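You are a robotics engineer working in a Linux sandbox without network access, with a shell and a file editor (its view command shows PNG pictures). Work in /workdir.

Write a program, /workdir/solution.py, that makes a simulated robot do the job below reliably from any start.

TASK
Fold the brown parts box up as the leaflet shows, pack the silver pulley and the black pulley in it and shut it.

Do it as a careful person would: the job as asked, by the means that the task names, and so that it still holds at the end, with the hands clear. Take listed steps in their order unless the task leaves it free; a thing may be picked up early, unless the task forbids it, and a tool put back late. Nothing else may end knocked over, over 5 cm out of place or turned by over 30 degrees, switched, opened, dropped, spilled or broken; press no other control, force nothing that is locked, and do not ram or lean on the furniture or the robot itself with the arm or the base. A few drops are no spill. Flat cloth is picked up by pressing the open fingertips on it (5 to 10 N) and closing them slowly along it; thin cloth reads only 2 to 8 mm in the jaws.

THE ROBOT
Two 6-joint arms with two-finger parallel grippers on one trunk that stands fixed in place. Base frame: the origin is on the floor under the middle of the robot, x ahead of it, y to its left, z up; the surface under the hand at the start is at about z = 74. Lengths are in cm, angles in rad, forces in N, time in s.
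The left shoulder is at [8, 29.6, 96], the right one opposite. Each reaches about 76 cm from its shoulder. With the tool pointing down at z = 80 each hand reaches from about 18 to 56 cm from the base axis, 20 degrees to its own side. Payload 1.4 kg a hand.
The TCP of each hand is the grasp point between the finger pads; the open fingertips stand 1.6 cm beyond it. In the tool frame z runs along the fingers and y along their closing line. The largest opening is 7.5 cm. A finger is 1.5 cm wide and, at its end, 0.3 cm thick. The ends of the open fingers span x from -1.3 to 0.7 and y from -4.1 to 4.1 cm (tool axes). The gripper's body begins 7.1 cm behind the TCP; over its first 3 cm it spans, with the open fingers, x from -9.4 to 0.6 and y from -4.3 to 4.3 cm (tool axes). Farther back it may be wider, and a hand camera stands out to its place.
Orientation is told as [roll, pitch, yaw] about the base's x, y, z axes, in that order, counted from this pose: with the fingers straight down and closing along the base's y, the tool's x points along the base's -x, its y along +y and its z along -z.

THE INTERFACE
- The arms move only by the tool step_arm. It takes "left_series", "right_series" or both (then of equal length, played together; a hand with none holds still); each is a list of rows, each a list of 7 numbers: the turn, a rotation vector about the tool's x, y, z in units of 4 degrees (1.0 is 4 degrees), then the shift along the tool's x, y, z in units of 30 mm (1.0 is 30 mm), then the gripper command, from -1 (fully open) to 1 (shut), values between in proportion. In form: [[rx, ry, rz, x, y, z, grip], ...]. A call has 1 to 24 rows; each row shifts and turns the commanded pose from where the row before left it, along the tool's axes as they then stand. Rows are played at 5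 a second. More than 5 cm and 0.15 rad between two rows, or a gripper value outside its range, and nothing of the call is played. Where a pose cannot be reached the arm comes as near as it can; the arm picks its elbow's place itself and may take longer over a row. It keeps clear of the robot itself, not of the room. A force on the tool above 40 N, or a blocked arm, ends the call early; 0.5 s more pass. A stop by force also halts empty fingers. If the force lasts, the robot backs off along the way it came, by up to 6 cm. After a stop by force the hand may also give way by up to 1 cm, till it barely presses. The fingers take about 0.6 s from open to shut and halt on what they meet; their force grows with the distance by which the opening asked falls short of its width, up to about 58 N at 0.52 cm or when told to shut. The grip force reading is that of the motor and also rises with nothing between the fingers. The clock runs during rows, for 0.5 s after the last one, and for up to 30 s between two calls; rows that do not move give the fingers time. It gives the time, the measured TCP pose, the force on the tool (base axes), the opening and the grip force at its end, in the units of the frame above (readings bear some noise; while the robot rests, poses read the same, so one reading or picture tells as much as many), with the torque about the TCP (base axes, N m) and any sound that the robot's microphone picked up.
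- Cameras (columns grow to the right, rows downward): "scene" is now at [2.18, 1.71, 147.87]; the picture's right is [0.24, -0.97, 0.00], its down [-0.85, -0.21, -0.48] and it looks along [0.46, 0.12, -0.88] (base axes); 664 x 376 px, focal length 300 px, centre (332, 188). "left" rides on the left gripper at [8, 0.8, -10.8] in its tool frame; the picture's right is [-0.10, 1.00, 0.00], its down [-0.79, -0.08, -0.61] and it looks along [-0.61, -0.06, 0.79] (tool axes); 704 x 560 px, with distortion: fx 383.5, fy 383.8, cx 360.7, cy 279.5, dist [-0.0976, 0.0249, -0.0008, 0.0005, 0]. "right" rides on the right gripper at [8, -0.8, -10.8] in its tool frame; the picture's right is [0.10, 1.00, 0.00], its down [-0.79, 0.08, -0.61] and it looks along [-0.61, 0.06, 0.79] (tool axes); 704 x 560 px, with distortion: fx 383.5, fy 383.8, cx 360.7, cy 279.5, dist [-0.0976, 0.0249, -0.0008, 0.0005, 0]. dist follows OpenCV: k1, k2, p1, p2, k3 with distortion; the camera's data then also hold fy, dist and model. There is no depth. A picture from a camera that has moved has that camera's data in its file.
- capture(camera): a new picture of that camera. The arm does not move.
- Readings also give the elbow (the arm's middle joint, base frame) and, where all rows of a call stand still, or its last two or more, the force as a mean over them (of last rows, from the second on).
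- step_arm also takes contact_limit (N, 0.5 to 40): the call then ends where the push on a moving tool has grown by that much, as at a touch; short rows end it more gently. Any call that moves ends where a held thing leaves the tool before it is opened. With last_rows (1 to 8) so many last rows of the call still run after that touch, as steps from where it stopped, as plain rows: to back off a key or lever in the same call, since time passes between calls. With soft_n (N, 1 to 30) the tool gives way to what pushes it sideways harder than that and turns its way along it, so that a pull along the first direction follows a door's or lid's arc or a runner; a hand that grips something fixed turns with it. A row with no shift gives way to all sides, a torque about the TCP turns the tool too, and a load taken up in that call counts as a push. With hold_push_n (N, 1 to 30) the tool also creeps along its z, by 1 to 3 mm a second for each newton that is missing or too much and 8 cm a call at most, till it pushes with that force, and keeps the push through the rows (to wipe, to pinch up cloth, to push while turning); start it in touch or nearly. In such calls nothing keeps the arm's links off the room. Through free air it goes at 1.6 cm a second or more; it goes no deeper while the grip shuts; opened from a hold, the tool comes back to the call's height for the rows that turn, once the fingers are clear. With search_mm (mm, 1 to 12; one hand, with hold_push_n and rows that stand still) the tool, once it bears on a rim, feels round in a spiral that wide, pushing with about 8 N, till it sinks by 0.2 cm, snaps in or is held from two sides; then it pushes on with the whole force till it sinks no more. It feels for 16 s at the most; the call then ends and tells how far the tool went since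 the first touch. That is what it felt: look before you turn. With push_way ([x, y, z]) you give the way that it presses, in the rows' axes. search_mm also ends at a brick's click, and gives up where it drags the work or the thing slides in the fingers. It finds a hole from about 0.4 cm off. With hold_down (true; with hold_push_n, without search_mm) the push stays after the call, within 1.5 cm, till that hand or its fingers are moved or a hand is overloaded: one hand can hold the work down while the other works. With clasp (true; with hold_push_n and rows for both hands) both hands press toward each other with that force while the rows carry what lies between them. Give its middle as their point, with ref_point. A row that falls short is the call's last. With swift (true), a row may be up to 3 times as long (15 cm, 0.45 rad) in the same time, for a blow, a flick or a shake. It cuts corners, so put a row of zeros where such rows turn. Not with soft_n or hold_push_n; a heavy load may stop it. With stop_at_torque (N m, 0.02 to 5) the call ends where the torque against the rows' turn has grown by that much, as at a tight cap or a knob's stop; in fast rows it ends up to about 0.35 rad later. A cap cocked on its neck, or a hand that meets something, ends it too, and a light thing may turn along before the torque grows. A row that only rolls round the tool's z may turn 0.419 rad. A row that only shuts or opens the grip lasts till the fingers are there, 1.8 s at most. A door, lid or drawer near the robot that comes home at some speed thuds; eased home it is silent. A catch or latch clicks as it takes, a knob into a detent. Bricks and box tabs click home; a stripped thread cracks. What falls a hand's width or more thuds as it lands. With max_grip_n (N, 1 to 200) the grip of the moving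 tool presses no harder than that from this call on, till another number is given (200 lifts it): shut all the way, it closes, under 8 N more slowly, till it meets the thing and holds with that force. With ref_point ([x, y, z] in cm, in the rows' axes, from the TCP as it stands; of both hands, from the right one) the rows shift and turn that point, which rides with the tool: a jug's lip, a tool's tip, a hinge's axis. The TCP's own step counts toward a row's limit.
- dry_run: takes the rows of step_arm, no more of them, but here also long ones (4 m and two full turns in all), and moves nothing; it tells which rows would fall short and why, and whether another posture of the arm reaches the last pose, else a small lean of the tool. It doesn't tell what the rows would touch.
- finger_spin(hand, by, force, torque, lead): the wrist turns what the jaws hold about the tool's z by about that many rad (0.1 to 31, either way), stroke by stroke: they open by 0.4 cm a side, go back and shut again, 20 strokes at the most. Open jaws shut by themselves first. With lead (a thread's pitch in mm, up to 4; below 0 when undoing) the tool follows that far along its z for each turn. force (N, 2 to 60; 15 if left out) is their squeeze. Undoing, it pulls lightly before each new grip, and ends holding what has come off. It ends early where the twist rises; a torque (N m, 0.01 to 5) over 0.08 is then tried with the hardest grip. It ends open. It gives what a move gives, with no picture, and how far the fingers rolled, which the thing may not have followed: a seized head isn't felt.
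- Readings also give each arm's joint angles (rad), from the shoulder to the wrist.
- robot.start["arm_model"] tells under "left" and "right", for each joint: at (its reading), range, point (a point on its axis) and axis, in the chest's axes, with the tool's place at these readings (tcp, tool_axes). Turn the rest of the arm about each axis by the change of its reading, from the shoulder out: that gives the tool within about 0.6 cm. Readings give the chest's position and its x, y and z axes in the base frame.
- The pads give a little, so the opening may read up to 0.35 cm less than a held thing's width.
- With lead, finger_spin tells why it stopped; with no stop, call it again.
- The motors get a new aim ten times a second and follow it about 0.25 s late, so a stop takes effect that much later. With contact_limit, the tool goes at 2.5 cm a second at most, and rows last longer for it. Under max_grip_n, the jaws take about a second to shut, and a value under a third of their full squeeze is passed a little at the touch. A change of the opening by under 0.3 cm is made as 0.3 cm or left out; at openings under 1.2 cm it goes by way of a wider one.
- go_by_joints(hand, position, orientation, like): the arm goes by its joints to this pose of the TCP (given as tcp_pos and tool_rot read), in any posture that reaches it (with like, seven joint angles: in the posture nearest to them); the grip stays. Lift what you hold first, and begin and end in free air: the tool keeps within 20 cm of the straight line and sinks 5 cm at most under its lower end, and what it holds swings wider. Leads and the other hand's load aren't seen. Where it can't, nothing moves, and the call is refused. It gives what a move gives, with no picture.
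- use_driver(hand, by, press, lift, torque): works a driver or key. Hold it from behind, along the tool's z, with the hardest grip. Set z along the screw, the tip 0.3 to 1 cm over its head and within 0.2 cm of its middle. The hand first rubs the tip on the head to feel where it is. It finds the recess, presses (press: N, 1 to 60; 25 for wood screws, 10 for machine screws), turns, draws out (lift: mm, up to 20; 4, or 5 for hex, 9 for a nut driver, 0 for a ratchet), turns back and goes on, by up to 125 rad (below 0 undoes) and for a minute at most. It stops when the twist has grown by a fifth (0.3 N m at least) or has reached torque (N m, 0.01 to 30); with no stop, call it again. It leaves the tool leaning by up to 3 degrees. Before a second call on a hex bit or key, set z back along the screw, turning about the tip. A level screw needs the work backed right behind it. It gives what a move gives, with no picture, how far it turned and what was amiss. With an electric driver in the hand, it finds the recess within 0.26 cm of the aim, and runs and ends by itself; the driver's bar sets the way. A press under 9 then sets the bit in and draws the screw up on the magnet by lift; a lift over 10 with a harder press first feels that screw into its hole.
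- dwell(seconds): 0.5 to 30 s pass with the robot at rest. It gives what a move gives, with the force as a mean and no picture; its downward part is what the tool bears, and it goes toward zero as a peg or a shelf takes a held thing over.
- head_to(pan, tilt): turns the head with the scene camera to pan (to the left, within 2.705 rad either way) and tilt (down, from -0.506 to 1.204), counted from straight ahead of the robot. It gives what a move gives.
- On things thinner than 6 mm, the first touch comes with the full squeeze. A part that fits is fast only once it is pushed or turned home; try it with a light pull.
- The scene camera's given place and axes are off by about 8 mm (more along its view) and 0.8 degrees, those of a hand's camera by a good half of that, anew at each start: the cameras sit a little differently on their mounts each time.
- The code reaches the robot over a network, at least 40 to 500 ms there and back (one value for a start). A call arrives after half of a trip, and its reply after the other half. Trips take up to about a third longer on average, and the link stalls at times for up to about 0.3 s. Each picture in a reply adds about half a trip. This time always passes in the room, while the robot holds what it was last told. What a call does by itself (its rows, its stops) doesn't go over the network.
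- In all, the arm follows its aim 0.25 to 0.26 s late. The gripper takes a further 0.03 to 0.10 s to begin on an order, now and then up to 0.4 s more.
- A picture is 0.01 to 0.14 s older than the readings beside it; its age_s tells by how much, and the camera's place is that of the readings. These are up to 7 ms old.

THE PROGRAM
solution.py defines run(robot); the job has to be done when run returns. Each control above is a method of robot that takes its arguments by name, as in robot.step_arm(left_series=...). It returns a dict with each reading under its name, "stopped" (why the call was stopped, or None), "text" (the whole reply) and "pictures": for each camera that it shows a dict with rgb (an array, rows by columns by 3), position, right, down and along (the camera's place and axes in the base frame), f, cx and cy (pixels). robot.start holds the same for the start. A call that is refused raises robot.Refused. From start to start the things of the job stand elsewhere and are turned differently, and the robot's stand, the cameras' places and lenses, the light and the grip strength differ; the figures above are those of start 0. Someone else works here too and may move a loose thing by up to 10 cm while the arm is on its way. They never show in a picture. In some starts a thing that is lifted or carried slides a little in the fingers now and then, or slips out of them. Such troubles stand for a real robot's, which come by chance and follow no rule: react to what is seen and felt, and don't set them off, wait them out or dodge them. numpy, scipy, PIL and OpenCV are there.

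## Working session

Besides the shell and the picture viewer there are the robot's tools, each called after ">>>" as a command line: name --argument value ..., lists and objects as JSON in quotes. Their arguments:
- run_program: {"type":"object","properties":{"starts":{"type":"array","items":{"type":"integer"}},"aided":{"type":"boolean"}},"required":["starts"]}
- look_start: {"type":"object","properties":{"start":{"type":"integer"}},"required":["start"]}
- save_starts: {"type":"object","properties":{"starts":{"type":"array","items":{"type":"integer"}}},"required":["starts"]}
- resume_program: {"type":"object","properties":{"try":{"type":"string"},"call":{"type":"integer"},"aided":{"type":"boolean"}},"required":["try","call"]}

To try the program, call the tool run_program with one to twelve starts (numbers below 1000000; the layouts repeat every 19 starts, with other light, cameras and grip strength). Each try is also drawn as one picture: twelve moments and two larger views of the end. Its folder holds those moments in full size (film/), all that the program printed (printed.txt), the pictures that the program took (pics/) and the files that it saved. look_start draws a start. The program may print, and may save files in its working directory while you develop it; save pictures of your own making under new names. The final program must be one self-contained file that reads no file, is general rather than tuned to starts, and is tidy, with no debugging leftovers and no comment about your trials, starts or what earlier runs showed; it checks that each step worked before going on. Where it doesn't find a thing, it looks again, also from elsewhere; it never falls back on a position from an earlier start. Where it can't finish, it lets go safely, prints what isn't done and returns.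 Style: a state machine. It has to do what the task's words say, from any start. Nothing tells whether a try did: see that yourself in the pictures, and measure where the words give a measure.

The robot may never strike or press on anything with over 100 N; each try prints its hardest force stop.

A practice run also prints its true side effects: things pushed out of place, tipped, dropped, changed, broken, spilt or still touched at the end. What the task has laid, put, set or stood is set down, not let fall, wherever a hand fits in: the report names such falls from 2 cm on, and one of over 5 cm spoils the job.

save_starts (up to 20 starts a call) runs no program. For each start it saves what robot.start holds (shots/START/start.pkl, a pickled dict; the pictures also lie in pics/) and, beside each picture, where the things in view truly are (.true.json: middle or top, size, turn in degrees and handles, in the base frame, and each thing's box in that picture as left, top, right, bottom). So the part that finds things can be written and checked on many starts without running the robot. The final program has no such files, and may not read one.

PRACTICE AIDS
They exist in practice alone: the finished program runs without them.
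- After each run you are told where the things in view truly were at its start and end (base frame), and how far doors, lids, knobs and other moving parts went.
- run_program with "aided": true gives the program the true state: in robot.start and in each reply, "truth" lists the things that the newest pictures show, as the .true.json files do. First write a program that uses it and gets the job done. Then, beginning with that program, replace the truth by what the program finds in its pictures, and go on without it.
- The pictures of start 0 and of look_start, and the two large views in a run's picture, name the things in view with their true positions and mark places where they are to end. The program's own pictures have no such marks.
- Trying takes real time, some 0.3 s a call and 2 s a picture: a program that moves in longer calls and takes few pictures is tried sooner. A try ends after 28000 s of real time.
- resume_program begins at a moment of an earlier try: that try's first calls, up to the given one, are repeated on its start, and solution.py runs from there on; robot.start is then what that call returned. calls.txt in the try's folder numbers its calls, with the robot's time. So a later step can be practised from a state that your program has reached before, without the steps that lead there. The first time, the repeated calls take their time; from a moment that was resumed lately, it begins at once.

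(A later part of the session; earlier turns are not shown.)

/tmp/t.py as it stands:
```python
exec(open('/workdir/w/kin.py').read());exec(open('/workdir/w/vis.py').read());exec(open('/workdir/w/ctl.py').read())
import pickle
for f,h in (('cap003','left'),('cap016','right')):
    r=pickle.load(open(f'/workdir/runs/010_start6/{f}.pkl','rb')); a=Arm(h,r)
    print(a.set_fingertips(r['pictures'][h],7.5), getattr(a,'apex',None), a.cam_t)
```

```bash
cd /workdir; wc -l s/*.py w/*.py; cat s/a_kin.py s/b_box.py
```

```text
   136 s/a_kin.py
    89 s/b_box.py
   203 s/c_rig.py
   176 s/d_eye.py
   485 s/e_job.py
     4 s/t.py
    86 s/x_dev.py
    22 w/ana1.py
    39 w/ana2.py
    32 w/ana3.py
    18 w/ana4.py
    13 w/crops.py
    67 w/ctl.py
    81 w/dev.py
    99 w/dev2.py
    17 w/e.py
    42 w/feas.py
    29 w/fitcol.py
    45 w/kin.py
    14 w/lib0.py
     9 w/mont.py
    28 w/off.py
    59 w/outline.py
    45 w/prim.py
    26 w/rect.py
    14 w/rect2.py
    28 w/replay.py
     9 w/t1.py
     7 w/t2.py
    40 w/t_clamp.py
    41 w/t_sweep.py
    43 w/t_top.py
   110 w/vis.py
  2156 total
import math
from collections import namedtuple
from itertools import product

import cv2
import numpy as np
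from scipy.optimize import least_squares
from scipy.spatial.distance import cdist
from scipy.spatial.transform import Rotation

# ---------------------------------------------------------------- geometry helpers

X, Y, Z = np.eye(3)
NONE = np.zeros(3)
DOWN = np.diag([-1., 1., -1.])      # tool axes with the fingers straight down
TABLE = 74.0


def vec(*v): return np.array(v, float)
def unit(v): return np.asarray(v, float) / np.linalg.norm(v)
def sind(a): return math.sin(math.radians(a))
def cosd(a): return math.cos(math.radians(a))
def turn(v): return Rotation.from_rotvec(v).as_matrix()
def rotvec(R): return Rotation.from_matrix(R).as_rotvec()
def about(axis, degrees): return turn(np.asarray(axis, float) * math.radians(degrees))
def rot_x(a): return np.array([[1, 0, 0], [0, math.cos(a), -math.sin(a)], [0, math.sin(a), math.cos(a)]])
def rot_y(a): return np.array([[math.cos(a), 0, math.sin(a)], [0, 1, 0], [-math.sin(a), 0, math.cos(a)]])
def rot_z(a): return np.array([[math.cos(a), -math.sin(a), 0], [math.sin(a), math.cos(a), 0], [0, 0, 1]])


def tool(yaw, pitch=0.0, roll=0.0):
    """Tool axes for angles in degrees, counted from the fingers pointing down."""
    return rot_z(math.radians(yaw)) @ rot_y(math.radians(pitch)) @ rot_x(math.radians(roll)) @ DOWN


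class Frame(namedtuple('Frame', 'R p')):
    """Axes and origin of a thing in the base frame."""

    @classmethod
    def on_table(cls, x, y, yaw): return cls(rot_z(math.radians(yaw)), vec(x, y, TABLE))

    @property
    def yaw(self): return math.degrees(math.atan2(self.R[1, 0], self.R[0, 0]))
    def flat(self): return Frame.on_table(*self.p[:2], self.yaw)
    def out(self, points): return np.asarray(points) @ self.R.T + self.p
    def into(self, points): return (np.asarray(points) - self.p) @ self.R


BASE = Frame(np.eye(3), NONE)

# ---------------------------------------------------------------- arm kinematics

SIGN = {'left': 1, 'right': -1}
OTHER = {'left': 'right', 'right': 'left'}
LOWEST = vec(-2.583, -1.536, 0.035, -1.536, 0.035, -2.059)
HIGHEST = vec(3.019, 2.059, 3.054, 1.536, 3.107, 2.059)
STIFFNESS = vec(80, 80, 80, 10, 10, 10)         # N m per rad
UPPER_ARM, FOREARM, ELBOW_BEND, WRIST = 26.4, math.hypot(24.5, 6), math.atan2(6, 24.5), 7.4
FLANGE_TO_TCP = vec(-4.4, 0, -16.63)
TIP = vec(-0.27, 0, 1.82)                       # end of the fingers in the tool frame
APEX = vec(0.52, 0, 1.5)                        # the corner of a fingertip that the hand camera sees
# Spheres (x, y, z, radius; tool frame) round a hand, and the radii along the forearm and wrist.
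HAND = np.array([[-.4, 1, -.39, 1.19], [-4.47, 1.73, -5.44, 1.03], [-2.13, 4.88, -6.69, 1.34], [-6.83, 4.81, -9.3, .3],
                 [-6.24, 1.21, -17.13, 5.43], [10.12, 1.46, -10.9, .5], [2.35, .47, -12.92, 1.4]])
HAND = np.r_[HAND, HAND * [1, -1, 1, 1]]
RADII = np.r_[HAND[:, 3], 5, 4.5, 4, 4, 4, 4.09, 3.37, 3.43]


def shoulder(hand): return vec(6, 30 * SIGN[hand], 96)


def forward(hand, q):
    """TCP, tool axes and the Jacobian of the fingertips for six joint angles."""
    s = SIGN[hand]
    A = rot_z(-s * q[0])
    across, points = A[:, 1], [shoulder(hand), shoulder(hand) + 2 * A[:, 0]]
    for angle, link in ((q[1], (0, 0, UPPER_ARM)), (q[2] - math.pi / 2, (24.5, 0, 6)), (q[3] - math.pi / 2, (0, 0, -WRIST))):
        A = A @ rot_y(angle)
        points.append(points[-1] + A @ link)
    B = A @ rot_x(s * (q[4] - math.pi / 2)) @ rot_z(s * q[5])
    tcp, R = points[4] + B @ FLANGE_TO_TCP, B @ DOWN
    axes = np.array([-s * Z, across, across, across, s * A[:, 0], s * B[:, 2]])
    return tcp, R, np.c_[np.cross(axes, tcp + R @ TIP - np.array(points + points[4:])), axes].T


def inverse(hand, tcp, R):
    """Joint angles, their margin to the limits and the arm's spheres, for one pose or an array of poses."""
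    s, A = SIGN[hand], R @ DOWN
    flange = tcp - A @ FLANGE_TO_TCP
    W = flange - shoulder(hand)
    azimuth = np.arctan2(W[..., 1], W[..., 0])
    c, n = np.cos(azimuth), np.sin(azimuth)
    ahead = c[..., None] * A[..., 0, :] + n[..., None] * A[..., 1, :]
    aside = c[..., None] * A[..., 1, :] - n[..., None] * A[..., 0, :]
    tilt = np.arctan2(ahead[..., 2], A[..., 2, 2])
    r, z = np.hypot(W[..., 0], W[..., 1]) - 2 + WRIST * np.sin(tilt), W[..., 2] + WRIST * np.cos(tilt)
    span = np.hypot(r, z)
    bend = np.arccos(np.clip((span ** 2 - UPPER_ARM ** 2 - FOREARM ** 2) / (2 * UPPER_ARM * FOREARM), -1, 1))
    lift = np.arctan2(r, z) - np.arctan2(FOREARM * np.sin(bend), UPPER_ARM + FOREARM * np.cos(bend))
    q = np.stack([-s * azimuth, lift, bend + ELBOW_BEND, tilt - lift - bend - ELBOW_BEND + math.pi,
                  math.pi / 2 - s * np.arcsin(np.clip(aside[..., 2], -1, 1)), s * np.arctan2(aside[..., 0], aside[..., 1])], -1)
    margin = np.minimum(np.minimum(q - LOWEST, HIGHEST - q).min(-1), (UPPER_ARM + FOREARM - span) / 10)

    def point(r, z): return shoulder(hand) + np.stack([(r + 2) * c, (r + 2) * n, z], -1)
    elbow, wrist = point(UPPER_ARM * np.sin(lift), UPPER_ARM * np.cos(lift)), point(r, z)
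    links = np.stack([elbow + t * (wrist - elbow) for t in np.linspace(0, 1, 6)] + [(wrist + flange) / 2, flange], -2)
    return q, margin, np.concatenate([tcp[..., None, :] + np.einsum('...ij,kj->...ki', R, HAND[:, :3]), links], -2)


def gap_to_body(spheres):
    """Clearance to the plate that carries both arms."""
    dx, dz = spheres[..., 0] - 17.6, np.abs(spheres[..., 2] - 83.5) - 2.8
    return (np.hypot(np.maximum(dx, 0), np.maximum(dz, 0)) + np.minimum(np.maximum(dx, dz), 0) - RADII).min(-1)


def gap_between(a, b):
    """Least clearance between two arms, each in any number of postures."""
    distance = cdist(a.reshape(-1, 3), b.reshape(-1, 3)).reshape(-1, len(RADII), b.size // 3).min(0) - RADII[:, None]
    return float((distance.min(0).reshape(-1, len(RADII)) - RADII).min())


def room_between(a, b): return gap_between(a, b) / 20 - 0.15


def gap_to_hand(points, tips, R, widths):
    """Least clearance between some points and the fingers and body of a hand, for an array of poses."""
    x, y, z = np.moveaxis(np.einsum('...ji,...nj->...ni', R, points - tips[..., None, :]), -1, 0)
    aside = np.abs(y) - widths[..., None] / 2
    finger = np.max([z, x - 0.85, (-x - 0.75 + 0.8 * z) / 1.28, -aside, aside - 0.3 + 0.2 * z, -z - 9], 0)
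    return np.minimum(finger, np.max([z + 8.9, x - 1, -x - 9.2, np.abs(y) - 4.9], 0)).min(-1)


def tip_drop(R, width):
    """How far the lowest corner of the fingertips lies under their middle."""
    return 0.7 * abs(R[2, 0]) + (width / 2 + 0.15) * abs(R[2, 1])

# ---------------------------------------------------------------- the box

CARD = 0.3
def _mirror(poly): return [(-x, y) for x, y in poly][::-1]
def _sym(half): return half + _mirror(half)
_side = [(9.15, -7.82), (13.07, -7.82), (13.07, 7.82), (9.15, 7.82)]
_fear = [(9.45, -12.87), (11.88, -12.87), (12.87, -10.85), (12.87, -7.82), (9.45, -7.82)]
_bear = [(9.45, 7.82), (12.87, 7.82), (12.87, 10.5), (11.88, 12.48), (9.45, 12.48)]
_wing = [(8.68, 12.65), (9.3, 12.8), (9.92, 13.24), (10.62, 13.99), (11.24, 14.98), (11.82, 16.1), (11.82, 25.57), (8.68, 26.8)]
# name: parent, point on the crease, crease axis, outline (anticlockwise, on the flat blank)
PANELS = {
    'floor': (None, None, None, _sym([(9.15, -8.16), (9.15, 8.16)])),
    'left side': ('floor', (-9.15, 0), (0, 1), _mirror(_side)),
    'right side': ('floor', (9.15, 0), (0, -1), _side),
    'left front ear': ('left side', (0, -7.82), (-1, 0), _mirror(_fear)),
    'right front ear': ('right side', (0, -7.82), (-1, 0), _fear),
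    'left back ear': ('left side', (0, 7.82), (1, 0), _mirror(_bear)),
    'right back ear': ('right side', (0, 7.82), (1, 0), _bear),
    'front wall': ('floor', (0, -8.16), (-1, 0), _sym([(9.3, -12.07), (9.3, -9.2), (9.15, -8.16)])),
    'wall top': ('front wall', (0, -12.07), (-1, 0), _sym([(8.9, -12.73), (8.9, -12.07)])),
    'inner wall': ('wall top', (0, -12.73), (-1, 0), _sym([(3.25, -16.47), (3.4, -16.77), (6.7, -16.77), (6.85, -16.47), (8.6, -16.47), (8.89, -12.73)])),
    'back wall': ('floor', (0, 8.16), (1, 0), _sym([(9.15, 8.16), (9.15, 12.05)])),
    'lid': ('back wall', (0, 12.05), (1, 0), _sym([(8.68, 12.05), (8.68, 27.34)])),
    'left wing': ('lid', (-8.68, 0), (0, 1), _mirror(_wing)),
    'right wing': ('lid', (8.68, 0), (0, -1), _wing),
    'flap': ('lid', (0, 27.34), (1, 0), _sym([(8.28, 27.34), (7.07, 30.5)])),
}
SLOT = [(3.22, -7.3), (6.87, -7.3), (6.87, -7.73), (3.22, -7.73)]
NAMES = list(PANELS)

PARENT = [NAMES.index(PANELS[name][0]) if name != 'floor' else 0 for name in NAMES]
HINGE = np.array([(0, 0, 0)] + [(*PANELS[name][1], 0) for name in NAMES[1:]], float)
AXIS = np.array([(0, 0, 0)] + [(*PANELS[name][2], 0) for name in NAMES[1:]], float)
CARRIES = np.eye(len(NAMES), dtype=bool)        # [i, j]: crease i moves panel j
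for _i in range(1, len(NAMES)):
    CARRIES[:, _i] |= CARRIES[:, PARENT[_i]]


def half_planes(outline):
    hull = cv2.convexHull(np.array(outline, 'f4'))[:, 0].astype(float)
    normals = [unit([b[1] - a[1], a[0] - b[0]]) for a, b in zip(hull, np.roll(hull, -1, 0))]
    return np.resize([[*n, -n @ a] for n, a in zip(normals, hull)], (8, 3))


BOUNDS = np.array([half_planes(PANELS[name][3]) for name in NAMES])


def outline_points(gap=0.4):
    """Points round each panel: place, way out, panel, and their crease (0 on a cut edge, -1 at a slot)."""
    rows = []
    for i, outline in [(i, PANELS[name][3]) for i, name in enumerate(NAMES)] + [(0, SLOT), (0, _mirror(SLOT))]:
        for a, b in zip(np.array(outline), np.roll(outline, -1, 0)):
            n, count = unit([b[1] - a[1], a[0] - b[0]]), int(np.linalg.norm(b - a) / gap)
            for p in a + np.outer((np.arange(count) + 0.5) / max(count, 1), b - a):
                beside = [j for j in np.nonzero((BOUNDS @ [*(p + 0.03 * n), 1]).max(1) < 0)[0] if j != i]
                rows.append([*p, 0, *n, 0, i, -1 if len(outline) == 4 and abs(p[1] + 7.5) < 0.3 and i == 0 and abs(p[0]) < 7 else max(i, beside[0]) if beside else 0])
    rows = np.array(rows)
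    return rows[:, :3], rows[:, 3:6], rows[:, 6].astype(int), rows[:, 7].astype(int)


RIM, RIM_OUT, RIM_PANEL, RIM_CREASE = outline_points()


class Shape:
    """The box in its own frame, with its creases at given angles."""

    def __init__(self, angles):
        self.angles = np.array([0] + [angles[name] for name in NAMES[1:]], float)
        self.R, self.p = Rotation.from_rotvec(AXIS * np.radians(self.angles)[:, None]).as_matrix(), np.zeros((len(NAMES), 3))
        self.p[0] = Z * CARD / 2
        for i, parent in list(enumerate(PARENT))[1:]:
            self.p[i] = self.p[parent] + self.R[parent] @ (HINGE[i] - self.R[i] @ HINGE[i])
            self.R[i] = self.R[parent] @ self.R[i]

    def frame(self, name): return Frame(self.R[NAMES.index(name)], self.p[NAMES.index(name)])

    def points(self): return np.einsum('nij,nj->ni', self.R[RIM_PANEL], RIM) + self.p[RIM_PANEL]

    def rims(self, without=()):
        """Points round the panels that stand off the mat, but for those that the named creases carry."""
        points = self.points()
        return points[(points[:, 2] > 0.8) & ~CARRIES[[NAMES.index(name) for name in without]].any(0)[RIM_PANEL]][::2]

    def hits(self, eye, rays):
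        """How far along each ray the plane of each panel is met within its outline."""
        start, way = np.einsum('ikj,ik->ij', self.R, eye - self.p)[:, None], rays @ self.R
        far = -start[..., 2] / (way[..., 2] + 1e-12)
        met = (start + far[..., None] * way) * [1, 1, 0] + Z
        return np.where((far > 0) & ((met @ BOUNDS.transpose(0, 2, 1)).max(-1) < 0), far, np.inf)
```

```bash
cd /workdir; cat s/c_rig.py s/x_dev.py s/t.py
```

```text
# ---------------------------------------------------------------- moving the arms

OPEN = 7.5
MOST_GIVE = 0.18        # a joint is never asked to stand farther than this beyond its place, in rad
Way = namedtuple('Way', 'tip R width push rows', defaults=(None, NONE, 1))     # push: force of the fingertips, in N


class Setback(Exception):
    """A step did not go as planned."""


class OutOfReach(Setback):
    """The arms cannot do a step where the box lies."""


class Arm:
    """One arm: what it was told, what it reads and how its readings differ from the truth."""

    def __init__(self, hand, reply):
        self.hand = hand
        along, right = unit([-8, -0.8 * SIGN[hand], 10.43]), unit([-0.1 * SIGN[hand], 1, 0])
        self.mount = Frame(np.stack([right, np.cross(along, right), along], 1), vec(8, 0.8 * SIGN[hand], -10.8))
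        self.eye, self.apex = self.mount, None
        self.offset, self.shift = np.zeros(6), np.zeros(3)
        self.read(reply)
        self.width = self.opening
        self.stand_still()

    def read(self, reply):
        R = Rotation.from_euler('xyz', reply[self.hand + '_tool_rot']).as_matrix() @ DOWN
        self.reading = vec(*reply[self.hand + '_tcp_pos']), R
        self.q = inverse(self.hand, *self.reading)[0]
        self.opening, self.squeeze = reply[self.hand + '_width'], reply[self.hand + '_gripper_force']

    def stand_still(self):
        self.aim, self.goal, self.push, self.trim, self.in_step = self.reading, self.actual(), NONE, NONE, False

    def actual(self, q=None):
        """Fingertips and tool axes at these joint readings."""
        tcp, R, _ = forward(self.hand, (self.q if q is None else q) + self.offset)
        return tcp + R @ TIP + self.shift, R

    def posture(self, tip, R):
        """Joint readings, margin and spheres of the arm with its fingertips there."""
        q, margin, spheres = inverse(self.hand, tip - self.shift - R @ TIP, R)
        q = q - self.offset
        return q, np.minimum(margin, np.minimum(q - LOWEST, HIGHEST - q).min(-1)), spheres

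    def command(self, tip, R, push):
        """The pose to ask for, so that the soft joints exert the push."""
        q = self.posture(tip + self.trim, R)[0]
        give = forward(self.hand, q)[2][:3].T @ push / 100 / STIFFNESS
        return forward(self.hand, q + give / max(1, np.abs(give).max() / MOST_GIVE))[:2]

    def joints_at(self, picture):
        R = np.array([picture['right'], picture['down'], picture['along']]).T @ self.mount.R.T
        R = Rotation.from_matrix(R).as_matrix()
        return inverse(self.hand, picture['position'] - R @ self.mount.p, R)[0]

    def camera(self, picture):
        tip, R = self.actual(self.joints_at(picture))
        return Frame(R @ self.eye.R, tip + R @ (self.eye.p - TIP))


class Rig:
    """Both arms, moved by fingertip poses."""

    def __init__(self, robot):
        self.robot = robot
        self.arms = {hand: Arm(hand, robot.start) for hand in SIGN}
        self.leaflet = None

    def call(self, name, **arguments):
        try:
            reply = getattr(self.robot, name)(**arguments)
        except self.robot.Refused as refusal:
            raise Setback(f'{name} was refused: {refusal}')
        for arm in self.arms.values():
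            if arm.hand + '_tcp_pos' in reply:
                arm.read(reply)
        return reply

    def wait(self, seconds): self.call('dwell', seconds=seconds)

    def room(self, hand, tip, R):
        """How comfortably an arm takes a pose (below 0: not at all), and its spheres."""
        _, margin, spheres = self.arms[hand].posture(tip, R)
        gap = gap_to_body(spheres)
        if self.leaflet is not None:
            gap = np.minimum(gap, self.leaflet.gap(spheres, RADII).min(-1))
        return np.minimum(margin, gap / 10), spheres

    def move(self, ways, frame=BASE, pace=3.0, **options):
        """Take the fingertips of one or both hands through their ways, given in that frame."""
        tracks = {}
        for hand, path in ways.items():
            arm, tracks[hand] = self.arms[hand], []
            for way in path:
                (tip0, R0), tip, R, push = arm.goal, frame.out(way.tip), frame.R @ way.R, frame.R @ way.push
                spin, width = rotvec(R0.T @ R), arm.width if way.width is None else way.width
                n = math.ceil(max(np.linalg.norm(tip - tip0) / pace, np.linalg.norm(spin) / (0.04 * pace),
                                  np.linalg.norm(push - arm.push) / 3, way.rows) - 1e-6)
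                for t in np.arange(1, n + 1) / n:
                    pose = arm.command(tip0 + t * (tip - tip0), R0 @ turn(t * spin), arm.push + t * (push - arm.push))
                    tracks[hand].append((*pose, arm.width + t * (width - arm.width)))
                arm.goal, arm.push, arm.width = (tip, R), push, width
        self.play(tracks, **options)

    def play(self, tracks, **options):
        """Send lists of commanded poses and openings as rows."""
        count = max(map(len, tracks.values()))
        queue = [{hand: track[min(i, len(track) - 1)] for hand, track in tracks.items()} for i in range(count)]
        while queue:
            series, sources = {hand: [] for hand in queue[0]}, []
            for i, targets in enumerate(queue):
                while len(sources) < 24 and (not sources or sources[-1] != (i, True)):
                    sources.append((i, all([self.add_row(series[hand], self.arms[hand], *targets[hand]) for hand in series])))
            reply = self.call('step_arm', **{hand + '_series': rows for hand, rows in series.items()}, **options)
            if 'left the tool' in reply['text']:
                # A panel has sprung from between the fingers, which makes both arms forget what they were told.
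                row = int(reply['text'].split('stopped in row ')[1].split()[0]) if 'stopped in row ' in reply['text'] else len(sources)
                targets, *queue = queue[sources[row - 1][0]:]
                for hand, arm in self.arms.items():
                    if hand in targets or arm.push.any():
                        self.tell(hand, *targets.get(hand, arm.aim)[:2])
                    else:
                        arm.stand_still()
            elif reply['stopped'] or 'short by' in reply['text'] or 'out of reach' in reply['text']:
                for arm in self.arms.values():
                    arm.stand_still()
                raise Setback(f'the move was cut short ({reply["stopped"] or "out of reach"})')
            else:
                queue = queue[sources[-1][0] + sources[-1][1]:]

    @staticmethod
    def add_row(rows, arm, tcp, R, width):
        """Append the longest row toward a pose and tell whether it gets there."""
        shift, spin = arm.aim[1].T @ (tcp - arm.aim[0]), rotvec(arm.aim[1].T @ R)
        share = 1 / max(1, np.linalg.norm(shift) / 4.5, np.linalg.norm(spin) / 0.14)
        grip = np.clip(1 - 2 * width / OPEN, -1, 1)
        rows.append([float(v) for v in (*spin * share / math.radians(4), *shift * share / 3, grip)])
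        arm.aim = arm.aim[0] + arm.aim[1] @ shift * share, arm.aim[1] @ turn(spin * share)
        return share == 1

    def tell(self, hand, tcp, R):
        """Give an arm its pose outright, so that the pose which the next rows count from is known."""
        self.call('go_by_joints', hand=hand, position=tcp.tolist(), orientation=Rotation.from_matrix(R @ DOWN).as_euler('xyz').tolist())
        self.arms[hand].aim, self.arms[hand].in_step = (tcp, R), True

    def get_in_step(self, hand):
        arm = self.arms[hand]
        q = np.clip(arm.q - vec(0, 0.06, 0, 0, 0, 0), LOWEST + 0.08, HIGHEST - 0.08)
        self.tell(hand, *forward(hand, q)[:2])
        arm.goal, arm.push = arm.actual(q), NONE

    def route(self, hand, start, end, height):
        """Joint readings from one posture to another, arched up to that height over the table."""
        arm = self.arms[hand]
        (tip0, _), (tip1, _) = arm.actual(start), arm.actual(end)
        length = np.linalg.norm(tip1 - tip0) + 10 * np.abs(end - start)[3:].max()
        n, route = max(2, math.ceil(max(length / 2.6, np.abs(end - start).max() / 0.09))), []
        for t in np.arange(1, n + 1) / n:
            q = start + t * (end - start)
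            tip = arm.actual(q)[0]
            least = min(max(TABLE + height, min(tip0[2], tip1[2])), tip0[2] + 1.5 * t * length, tip1[2] + 1.5 * (1 - t) * length)
            q[1] -= max(0, least - tip[2]) / np.linalg.norm((tip - shoulder(hand))[:2])
            route.append(q)
        return route

    def resting(self, hand): return vec(-0.45, -0.1, 1.75, 1.25, math.pi / 2, 0)

    def travel(self, hand, tip, R, width=None, frame=BASE, height=10):
        """Go through free air to a pose, by way of the resting posture where the direct way is tight."""
        self.travel_to_posture(hand, self.arms[hand].posture(frame.out(tip), frame.R @ R)[0], width, height)

    def travel_to_posture(self, hand, end, width=None, height=10):
        arm, other = self.arms[hand], self.arms[OTHER[hand]]
        if not arm.in_step:
            self.get_in_step(hand)
        start, rest = arm.posture(*arm.goal)[0], self.resting(hand)
        beside = inverse(other.hand, *other.aim)[2]

        def ease(route):
            room, spheres = self.room(hand, *map(np.array, zip(*map(arm.actual, route))))
            return min(room.min(), room_between(spheres, beside), 0.1) - 0.0002 * len(route)

        def backed_off(q):
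            tip, R = arm.actual(q)
            return [arm.posture(tip + offset, R)[0] for offset in (vec(0, 10 * SIGN[hand], 2), vec(-6, 8 * SIGN[hand], 2), vec(7, 8 * SIGN[hand], 2), 6 * Z)]
        route = self.route(hand, start, end, height)
        if ease(route) < 0.08:
            tucked = [np.r_[q[0], rest[1:4], q[4:]] for q in (start, end)]
            vias = [[q] for q in backed_off(start) + backed_off(end)] + [tucked, [tucked[0], rest, tucked[1]]]
            route = max([route] + [sum((self.route(hand, a, b, height) for a, b in zip([start] + via, via + [end])), []) for via in vias], key=ease)
        arm.width = arm.width if width is None else width
        arm.goal, arm.push, arm.trim = arm.actual(end), NONE, NONE
        self.play({hand: [(*forward(hand, q)[:2], arm.width) for q in route]})

    def park(self, hand, height=10):
        arm = self.arms[hand]
        if np.abs(arm.q - self.resting(hand)).max() > 0.1:
            self.travel_to_posture(hand, self.resting(hand), max(arm.width, 1.5), height)

import pickle, glob
np.set_printoptions(precision=2,suppress=True,linewidth=200)
SHORT={'left side':'LS','right side':'RS','left front ear':'LFE','right front ear':'RFE','left back ear':'LBE','right back ear':'RBE','front wall':'FW','wall top':'WT','inner wall':'IW','back wall':'BW','lid':'LID','left wing':'LW','right wing':'RW','flap':'FL'}
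QUIET=[]
STD=('clock','left_','right_','chest','head pan','left joints','right joints','stops so far')
def notes(r): return ' | '.join(l for l in r['text'].split('\n') if not l.startswith(STD))
def true_state(r):
    A={}; box=None; P={}
    for t in r.get('truth') or []:
        n=t['name']; m=n[16:].replace('lid ','') if n[16:]!='lid' else 'lid'
        if n=='brown parts box': box=(*t['centre'],t['yaw'],t['tilt'])
        elif m in SHORT: A[m]=t['now']
        elif 'pulley' in n: P[n.split()[0]]=t['centre']
    return box,A,P
def true_frame(r):
    T={t['name']:t for t in r['truth']}; a=[];b=[]
    for n,k,v in (('','centre',(0,0)),(' left side','pivot',(-9.15,0)),(' right side','pivot',(9.15,0)),(' front wall','pivot',(0,-8.16)),(' back wall','pivot',(0,8.16))):
        n='brown parts box'+n
        if n in T: a.append(complex(*v)); b.append(complex(*T[n][k][:2]))
    if len(a)<2: return None
    a=np.array(a);b=np.array(b); z=np.sum((b-b.mean())*np.conj(a-a.mean())); z/=abs(z); c=b.mean()-z*a.mean()
    return Frame.on_table(c.real,c.imag,math.degrees(np.angle(z)))
def true_text(r):
    box,A,P=true_state(r)
    return ' '.join(f'{SHORT[k]}={A[k]:.0f}' for k in SHORT if k in A and abs(A[k])>1.5 and SHORT[k] not in QUIET)+' B'+str(box).replace(' ','')
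class DevJob(Job):
    verbose=False
    def __init__(s,robot,run=None,k=0):
        super().__init__(robot); s.k=k; s.r=robot.start; s.states={}; call=s.rig.call
        def logged(name,**kw):
            try: r=call(name,**kw)
            finally: s.k+=1
            s.r={**s.r,**r}
            if name!='capture' and notes(r) and name!='go_by_joints': print('   NOTE',s.k,notes(r)[:250])
            if s.verbose and name=="step_arm": s.show(*[h for h in SIGN if h+"_series" in kw and s.box.into(s.arms[h].goal[0])[2]<5.9 and not (s.arms[h].width==OPEN and s.verbose==2)])
            return r
        s.rig.call=logged
        if run: s.load(run,k)
    def show(s,*hands):
        for h in hands:
            a=s.arms[h]; tip,R=a.actual()
            print(' ',s.k,h[0],'to',s.box.into(a.goal[0]),'err',(tip-a.goal[0])@s.box.R,(np.degrees(rotvec(R@a.goal[1].T))@s.box.R).round(1),'w%.1f g%.1f'%(a.opening,a.squeeze),true_text(s.r))
    def mark(s,label=''):
        s.states[s.k]=({h:dict(a.__dict__) for h,a in s.arms.items()},{k:v for k,v in s.__dict__.items() if k not in('rig','arms','r','states','k','verbose','raw','tA','tB')},s.rig.leaflet)
        pickle.dump(plain(s.states),open('states2.pkl','wb')); print('MARK',s.k,label,true_text(s.r))
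    def load(s,run,k):
        A,D,s.rig.leaflet=unplain(pickle.load(open(glob.glob(f'/workdir/runs/{run}*/states2.pkl')[0],'rb')))[k]; s.__dict__.update(D)
        for h in A: s.arms[h].__dict__.update({'trim':NONE,**A[h]})
    def load_old(s,run,k):
        A,bp,bR=pickle.load(open(f'/workdir/runs/{run}/states.pkl','rb'))[k]; s.k=k
        for h,o in A.items():
            a=s.arms[h]; a.offset,a.shift,a.apex,a.eye=o['offset'],o['shift'],o['apex'],Frame(o['cam_R'],o['cam_t']); a.stand_still()
    def note(s,*a): print(s.k,*[round(float(v),2) if isinstance(v,float) else v for v in a],true_text(s.r) if a[0]=='held' else '')
    trust=True
    def view(s,camera):
        v=super().view(camera); s.raw.append(dict(cam=camera,pic=dict(s.r['pictures'][camera]),eye=v.camera)); s.tA.update(true_state(s.r)[1]); s.tB=true_frame(s.r) or s.tB
        return v
    raw=[]; tA={}; tB=None
    def sense(s,hand=None,changed=()):
        s.raw=[]; s.tA={}; before=(s.box,dict(s.angles))
        try: views=super().sense(hand,changed)
        finally: pickle.dump(plain(dict(raw=s.raw,before=before,changed=changed,box=s.tB,angles=s.tA)),open(f'sense_{s.k:03d}.pkl','wb'))
        bad={k:(s.angles[k],v) for k,v in s.tA.items() if abs(s.angles[k]-v)>3.5 and k not in('wall top','inner wall')}
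        if 'wall top' in s.tA and 'inner wall' in s.tA and abs(s.angle('inner wall')-s.tA['wall top']-s.tA['inner wall'])>4: bad.update({k:(s.angles[k],s.tA[k]) for k in('wall top','inner wall')})
        sh=Shape(s.angles); ag=[v.agreement(sh)[0] for v in views]
        if bad or changed or s.verbose or ag[0].mean()<0.3: print('  see',s.k,hand,(s.tB.into(s.box.p) if s.tB else None),' '.join('%d/%.2f'%(len(a),a.mean()) for a in ag if len(a)),*[f'{SHORT[n]}={s.angles[n]:.0f}' for n,_,_ in changed],*[f'BAD {SHORT[k]} {a:.0f} true {b:.0f}' for k,(a,b) in bad.items()])
        if s.trust:
            if 'wall top' in s.tA and 'inner wall' in s.tA and abs(s.angles['wall top']-s.tA['wall top'])>7: s.angles.update({k:s.tA[k] for k in('wall top','inner wall')}); bad.pop('wall top',0); bad.pop('inner wall',0)
            for k,(a,b) in bad.items():
                if abs(a-b)>7: s.angles[k]=b
        return views
    def truth(s):
        s.rig.call('capture',camera='scene'); s.box=true_frame(s.r) or s.box; s.angles.update(true_state(s.r)[1])
    def set_scene(s):
        s.scene=None; s.truth(); v=s.view('scene'); v.play=vec(.015,.015,.06,1.5,1.5,1); fit_box([v],s.angles,dict.fromkeys(s.angles,0.01),(24,12,6,3,2))
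        s.scene=Frame(s.box.R@v.box.R.T@v.camera.R,s.box.out(v.box.into(v.camera.p)))
def plain(o):
    if isinstance(o,tuple) and hasattr(o,'_fields'): return ('@nt',type(o).__name__,[plain(v) for v in o])
    if isinstance(o,dict): return {k:plain(v) for k,v in o.items()}
    if isinstance(o,(list,tuple)): return type(o)(plain(v) for v in o)
    return o
def unplain(o):
    if isinstance(o,tuple) and len(o)==3 and isinstance(o[0],str) and o[0]=='@nt': return globals()[o[1]](*[unplain(v) for v in o[2]])
    if isinstance(o,dict): return {k:unplain(v) for k,v in o.items()}
    if isinstance(o,(list,tuple)): return type(o)(unplain(v) for v in o)
    return o
def run(robot):
    j=DevJob(robot,'098',464); QUIET[:]='FL','LBE','RBE','LS','RS'
    j.truth(); j.angles.update({'front wall':51,'wall top':42,'inner wall':64})
    j.lock(); j.truth(); j.mark('lock')
```

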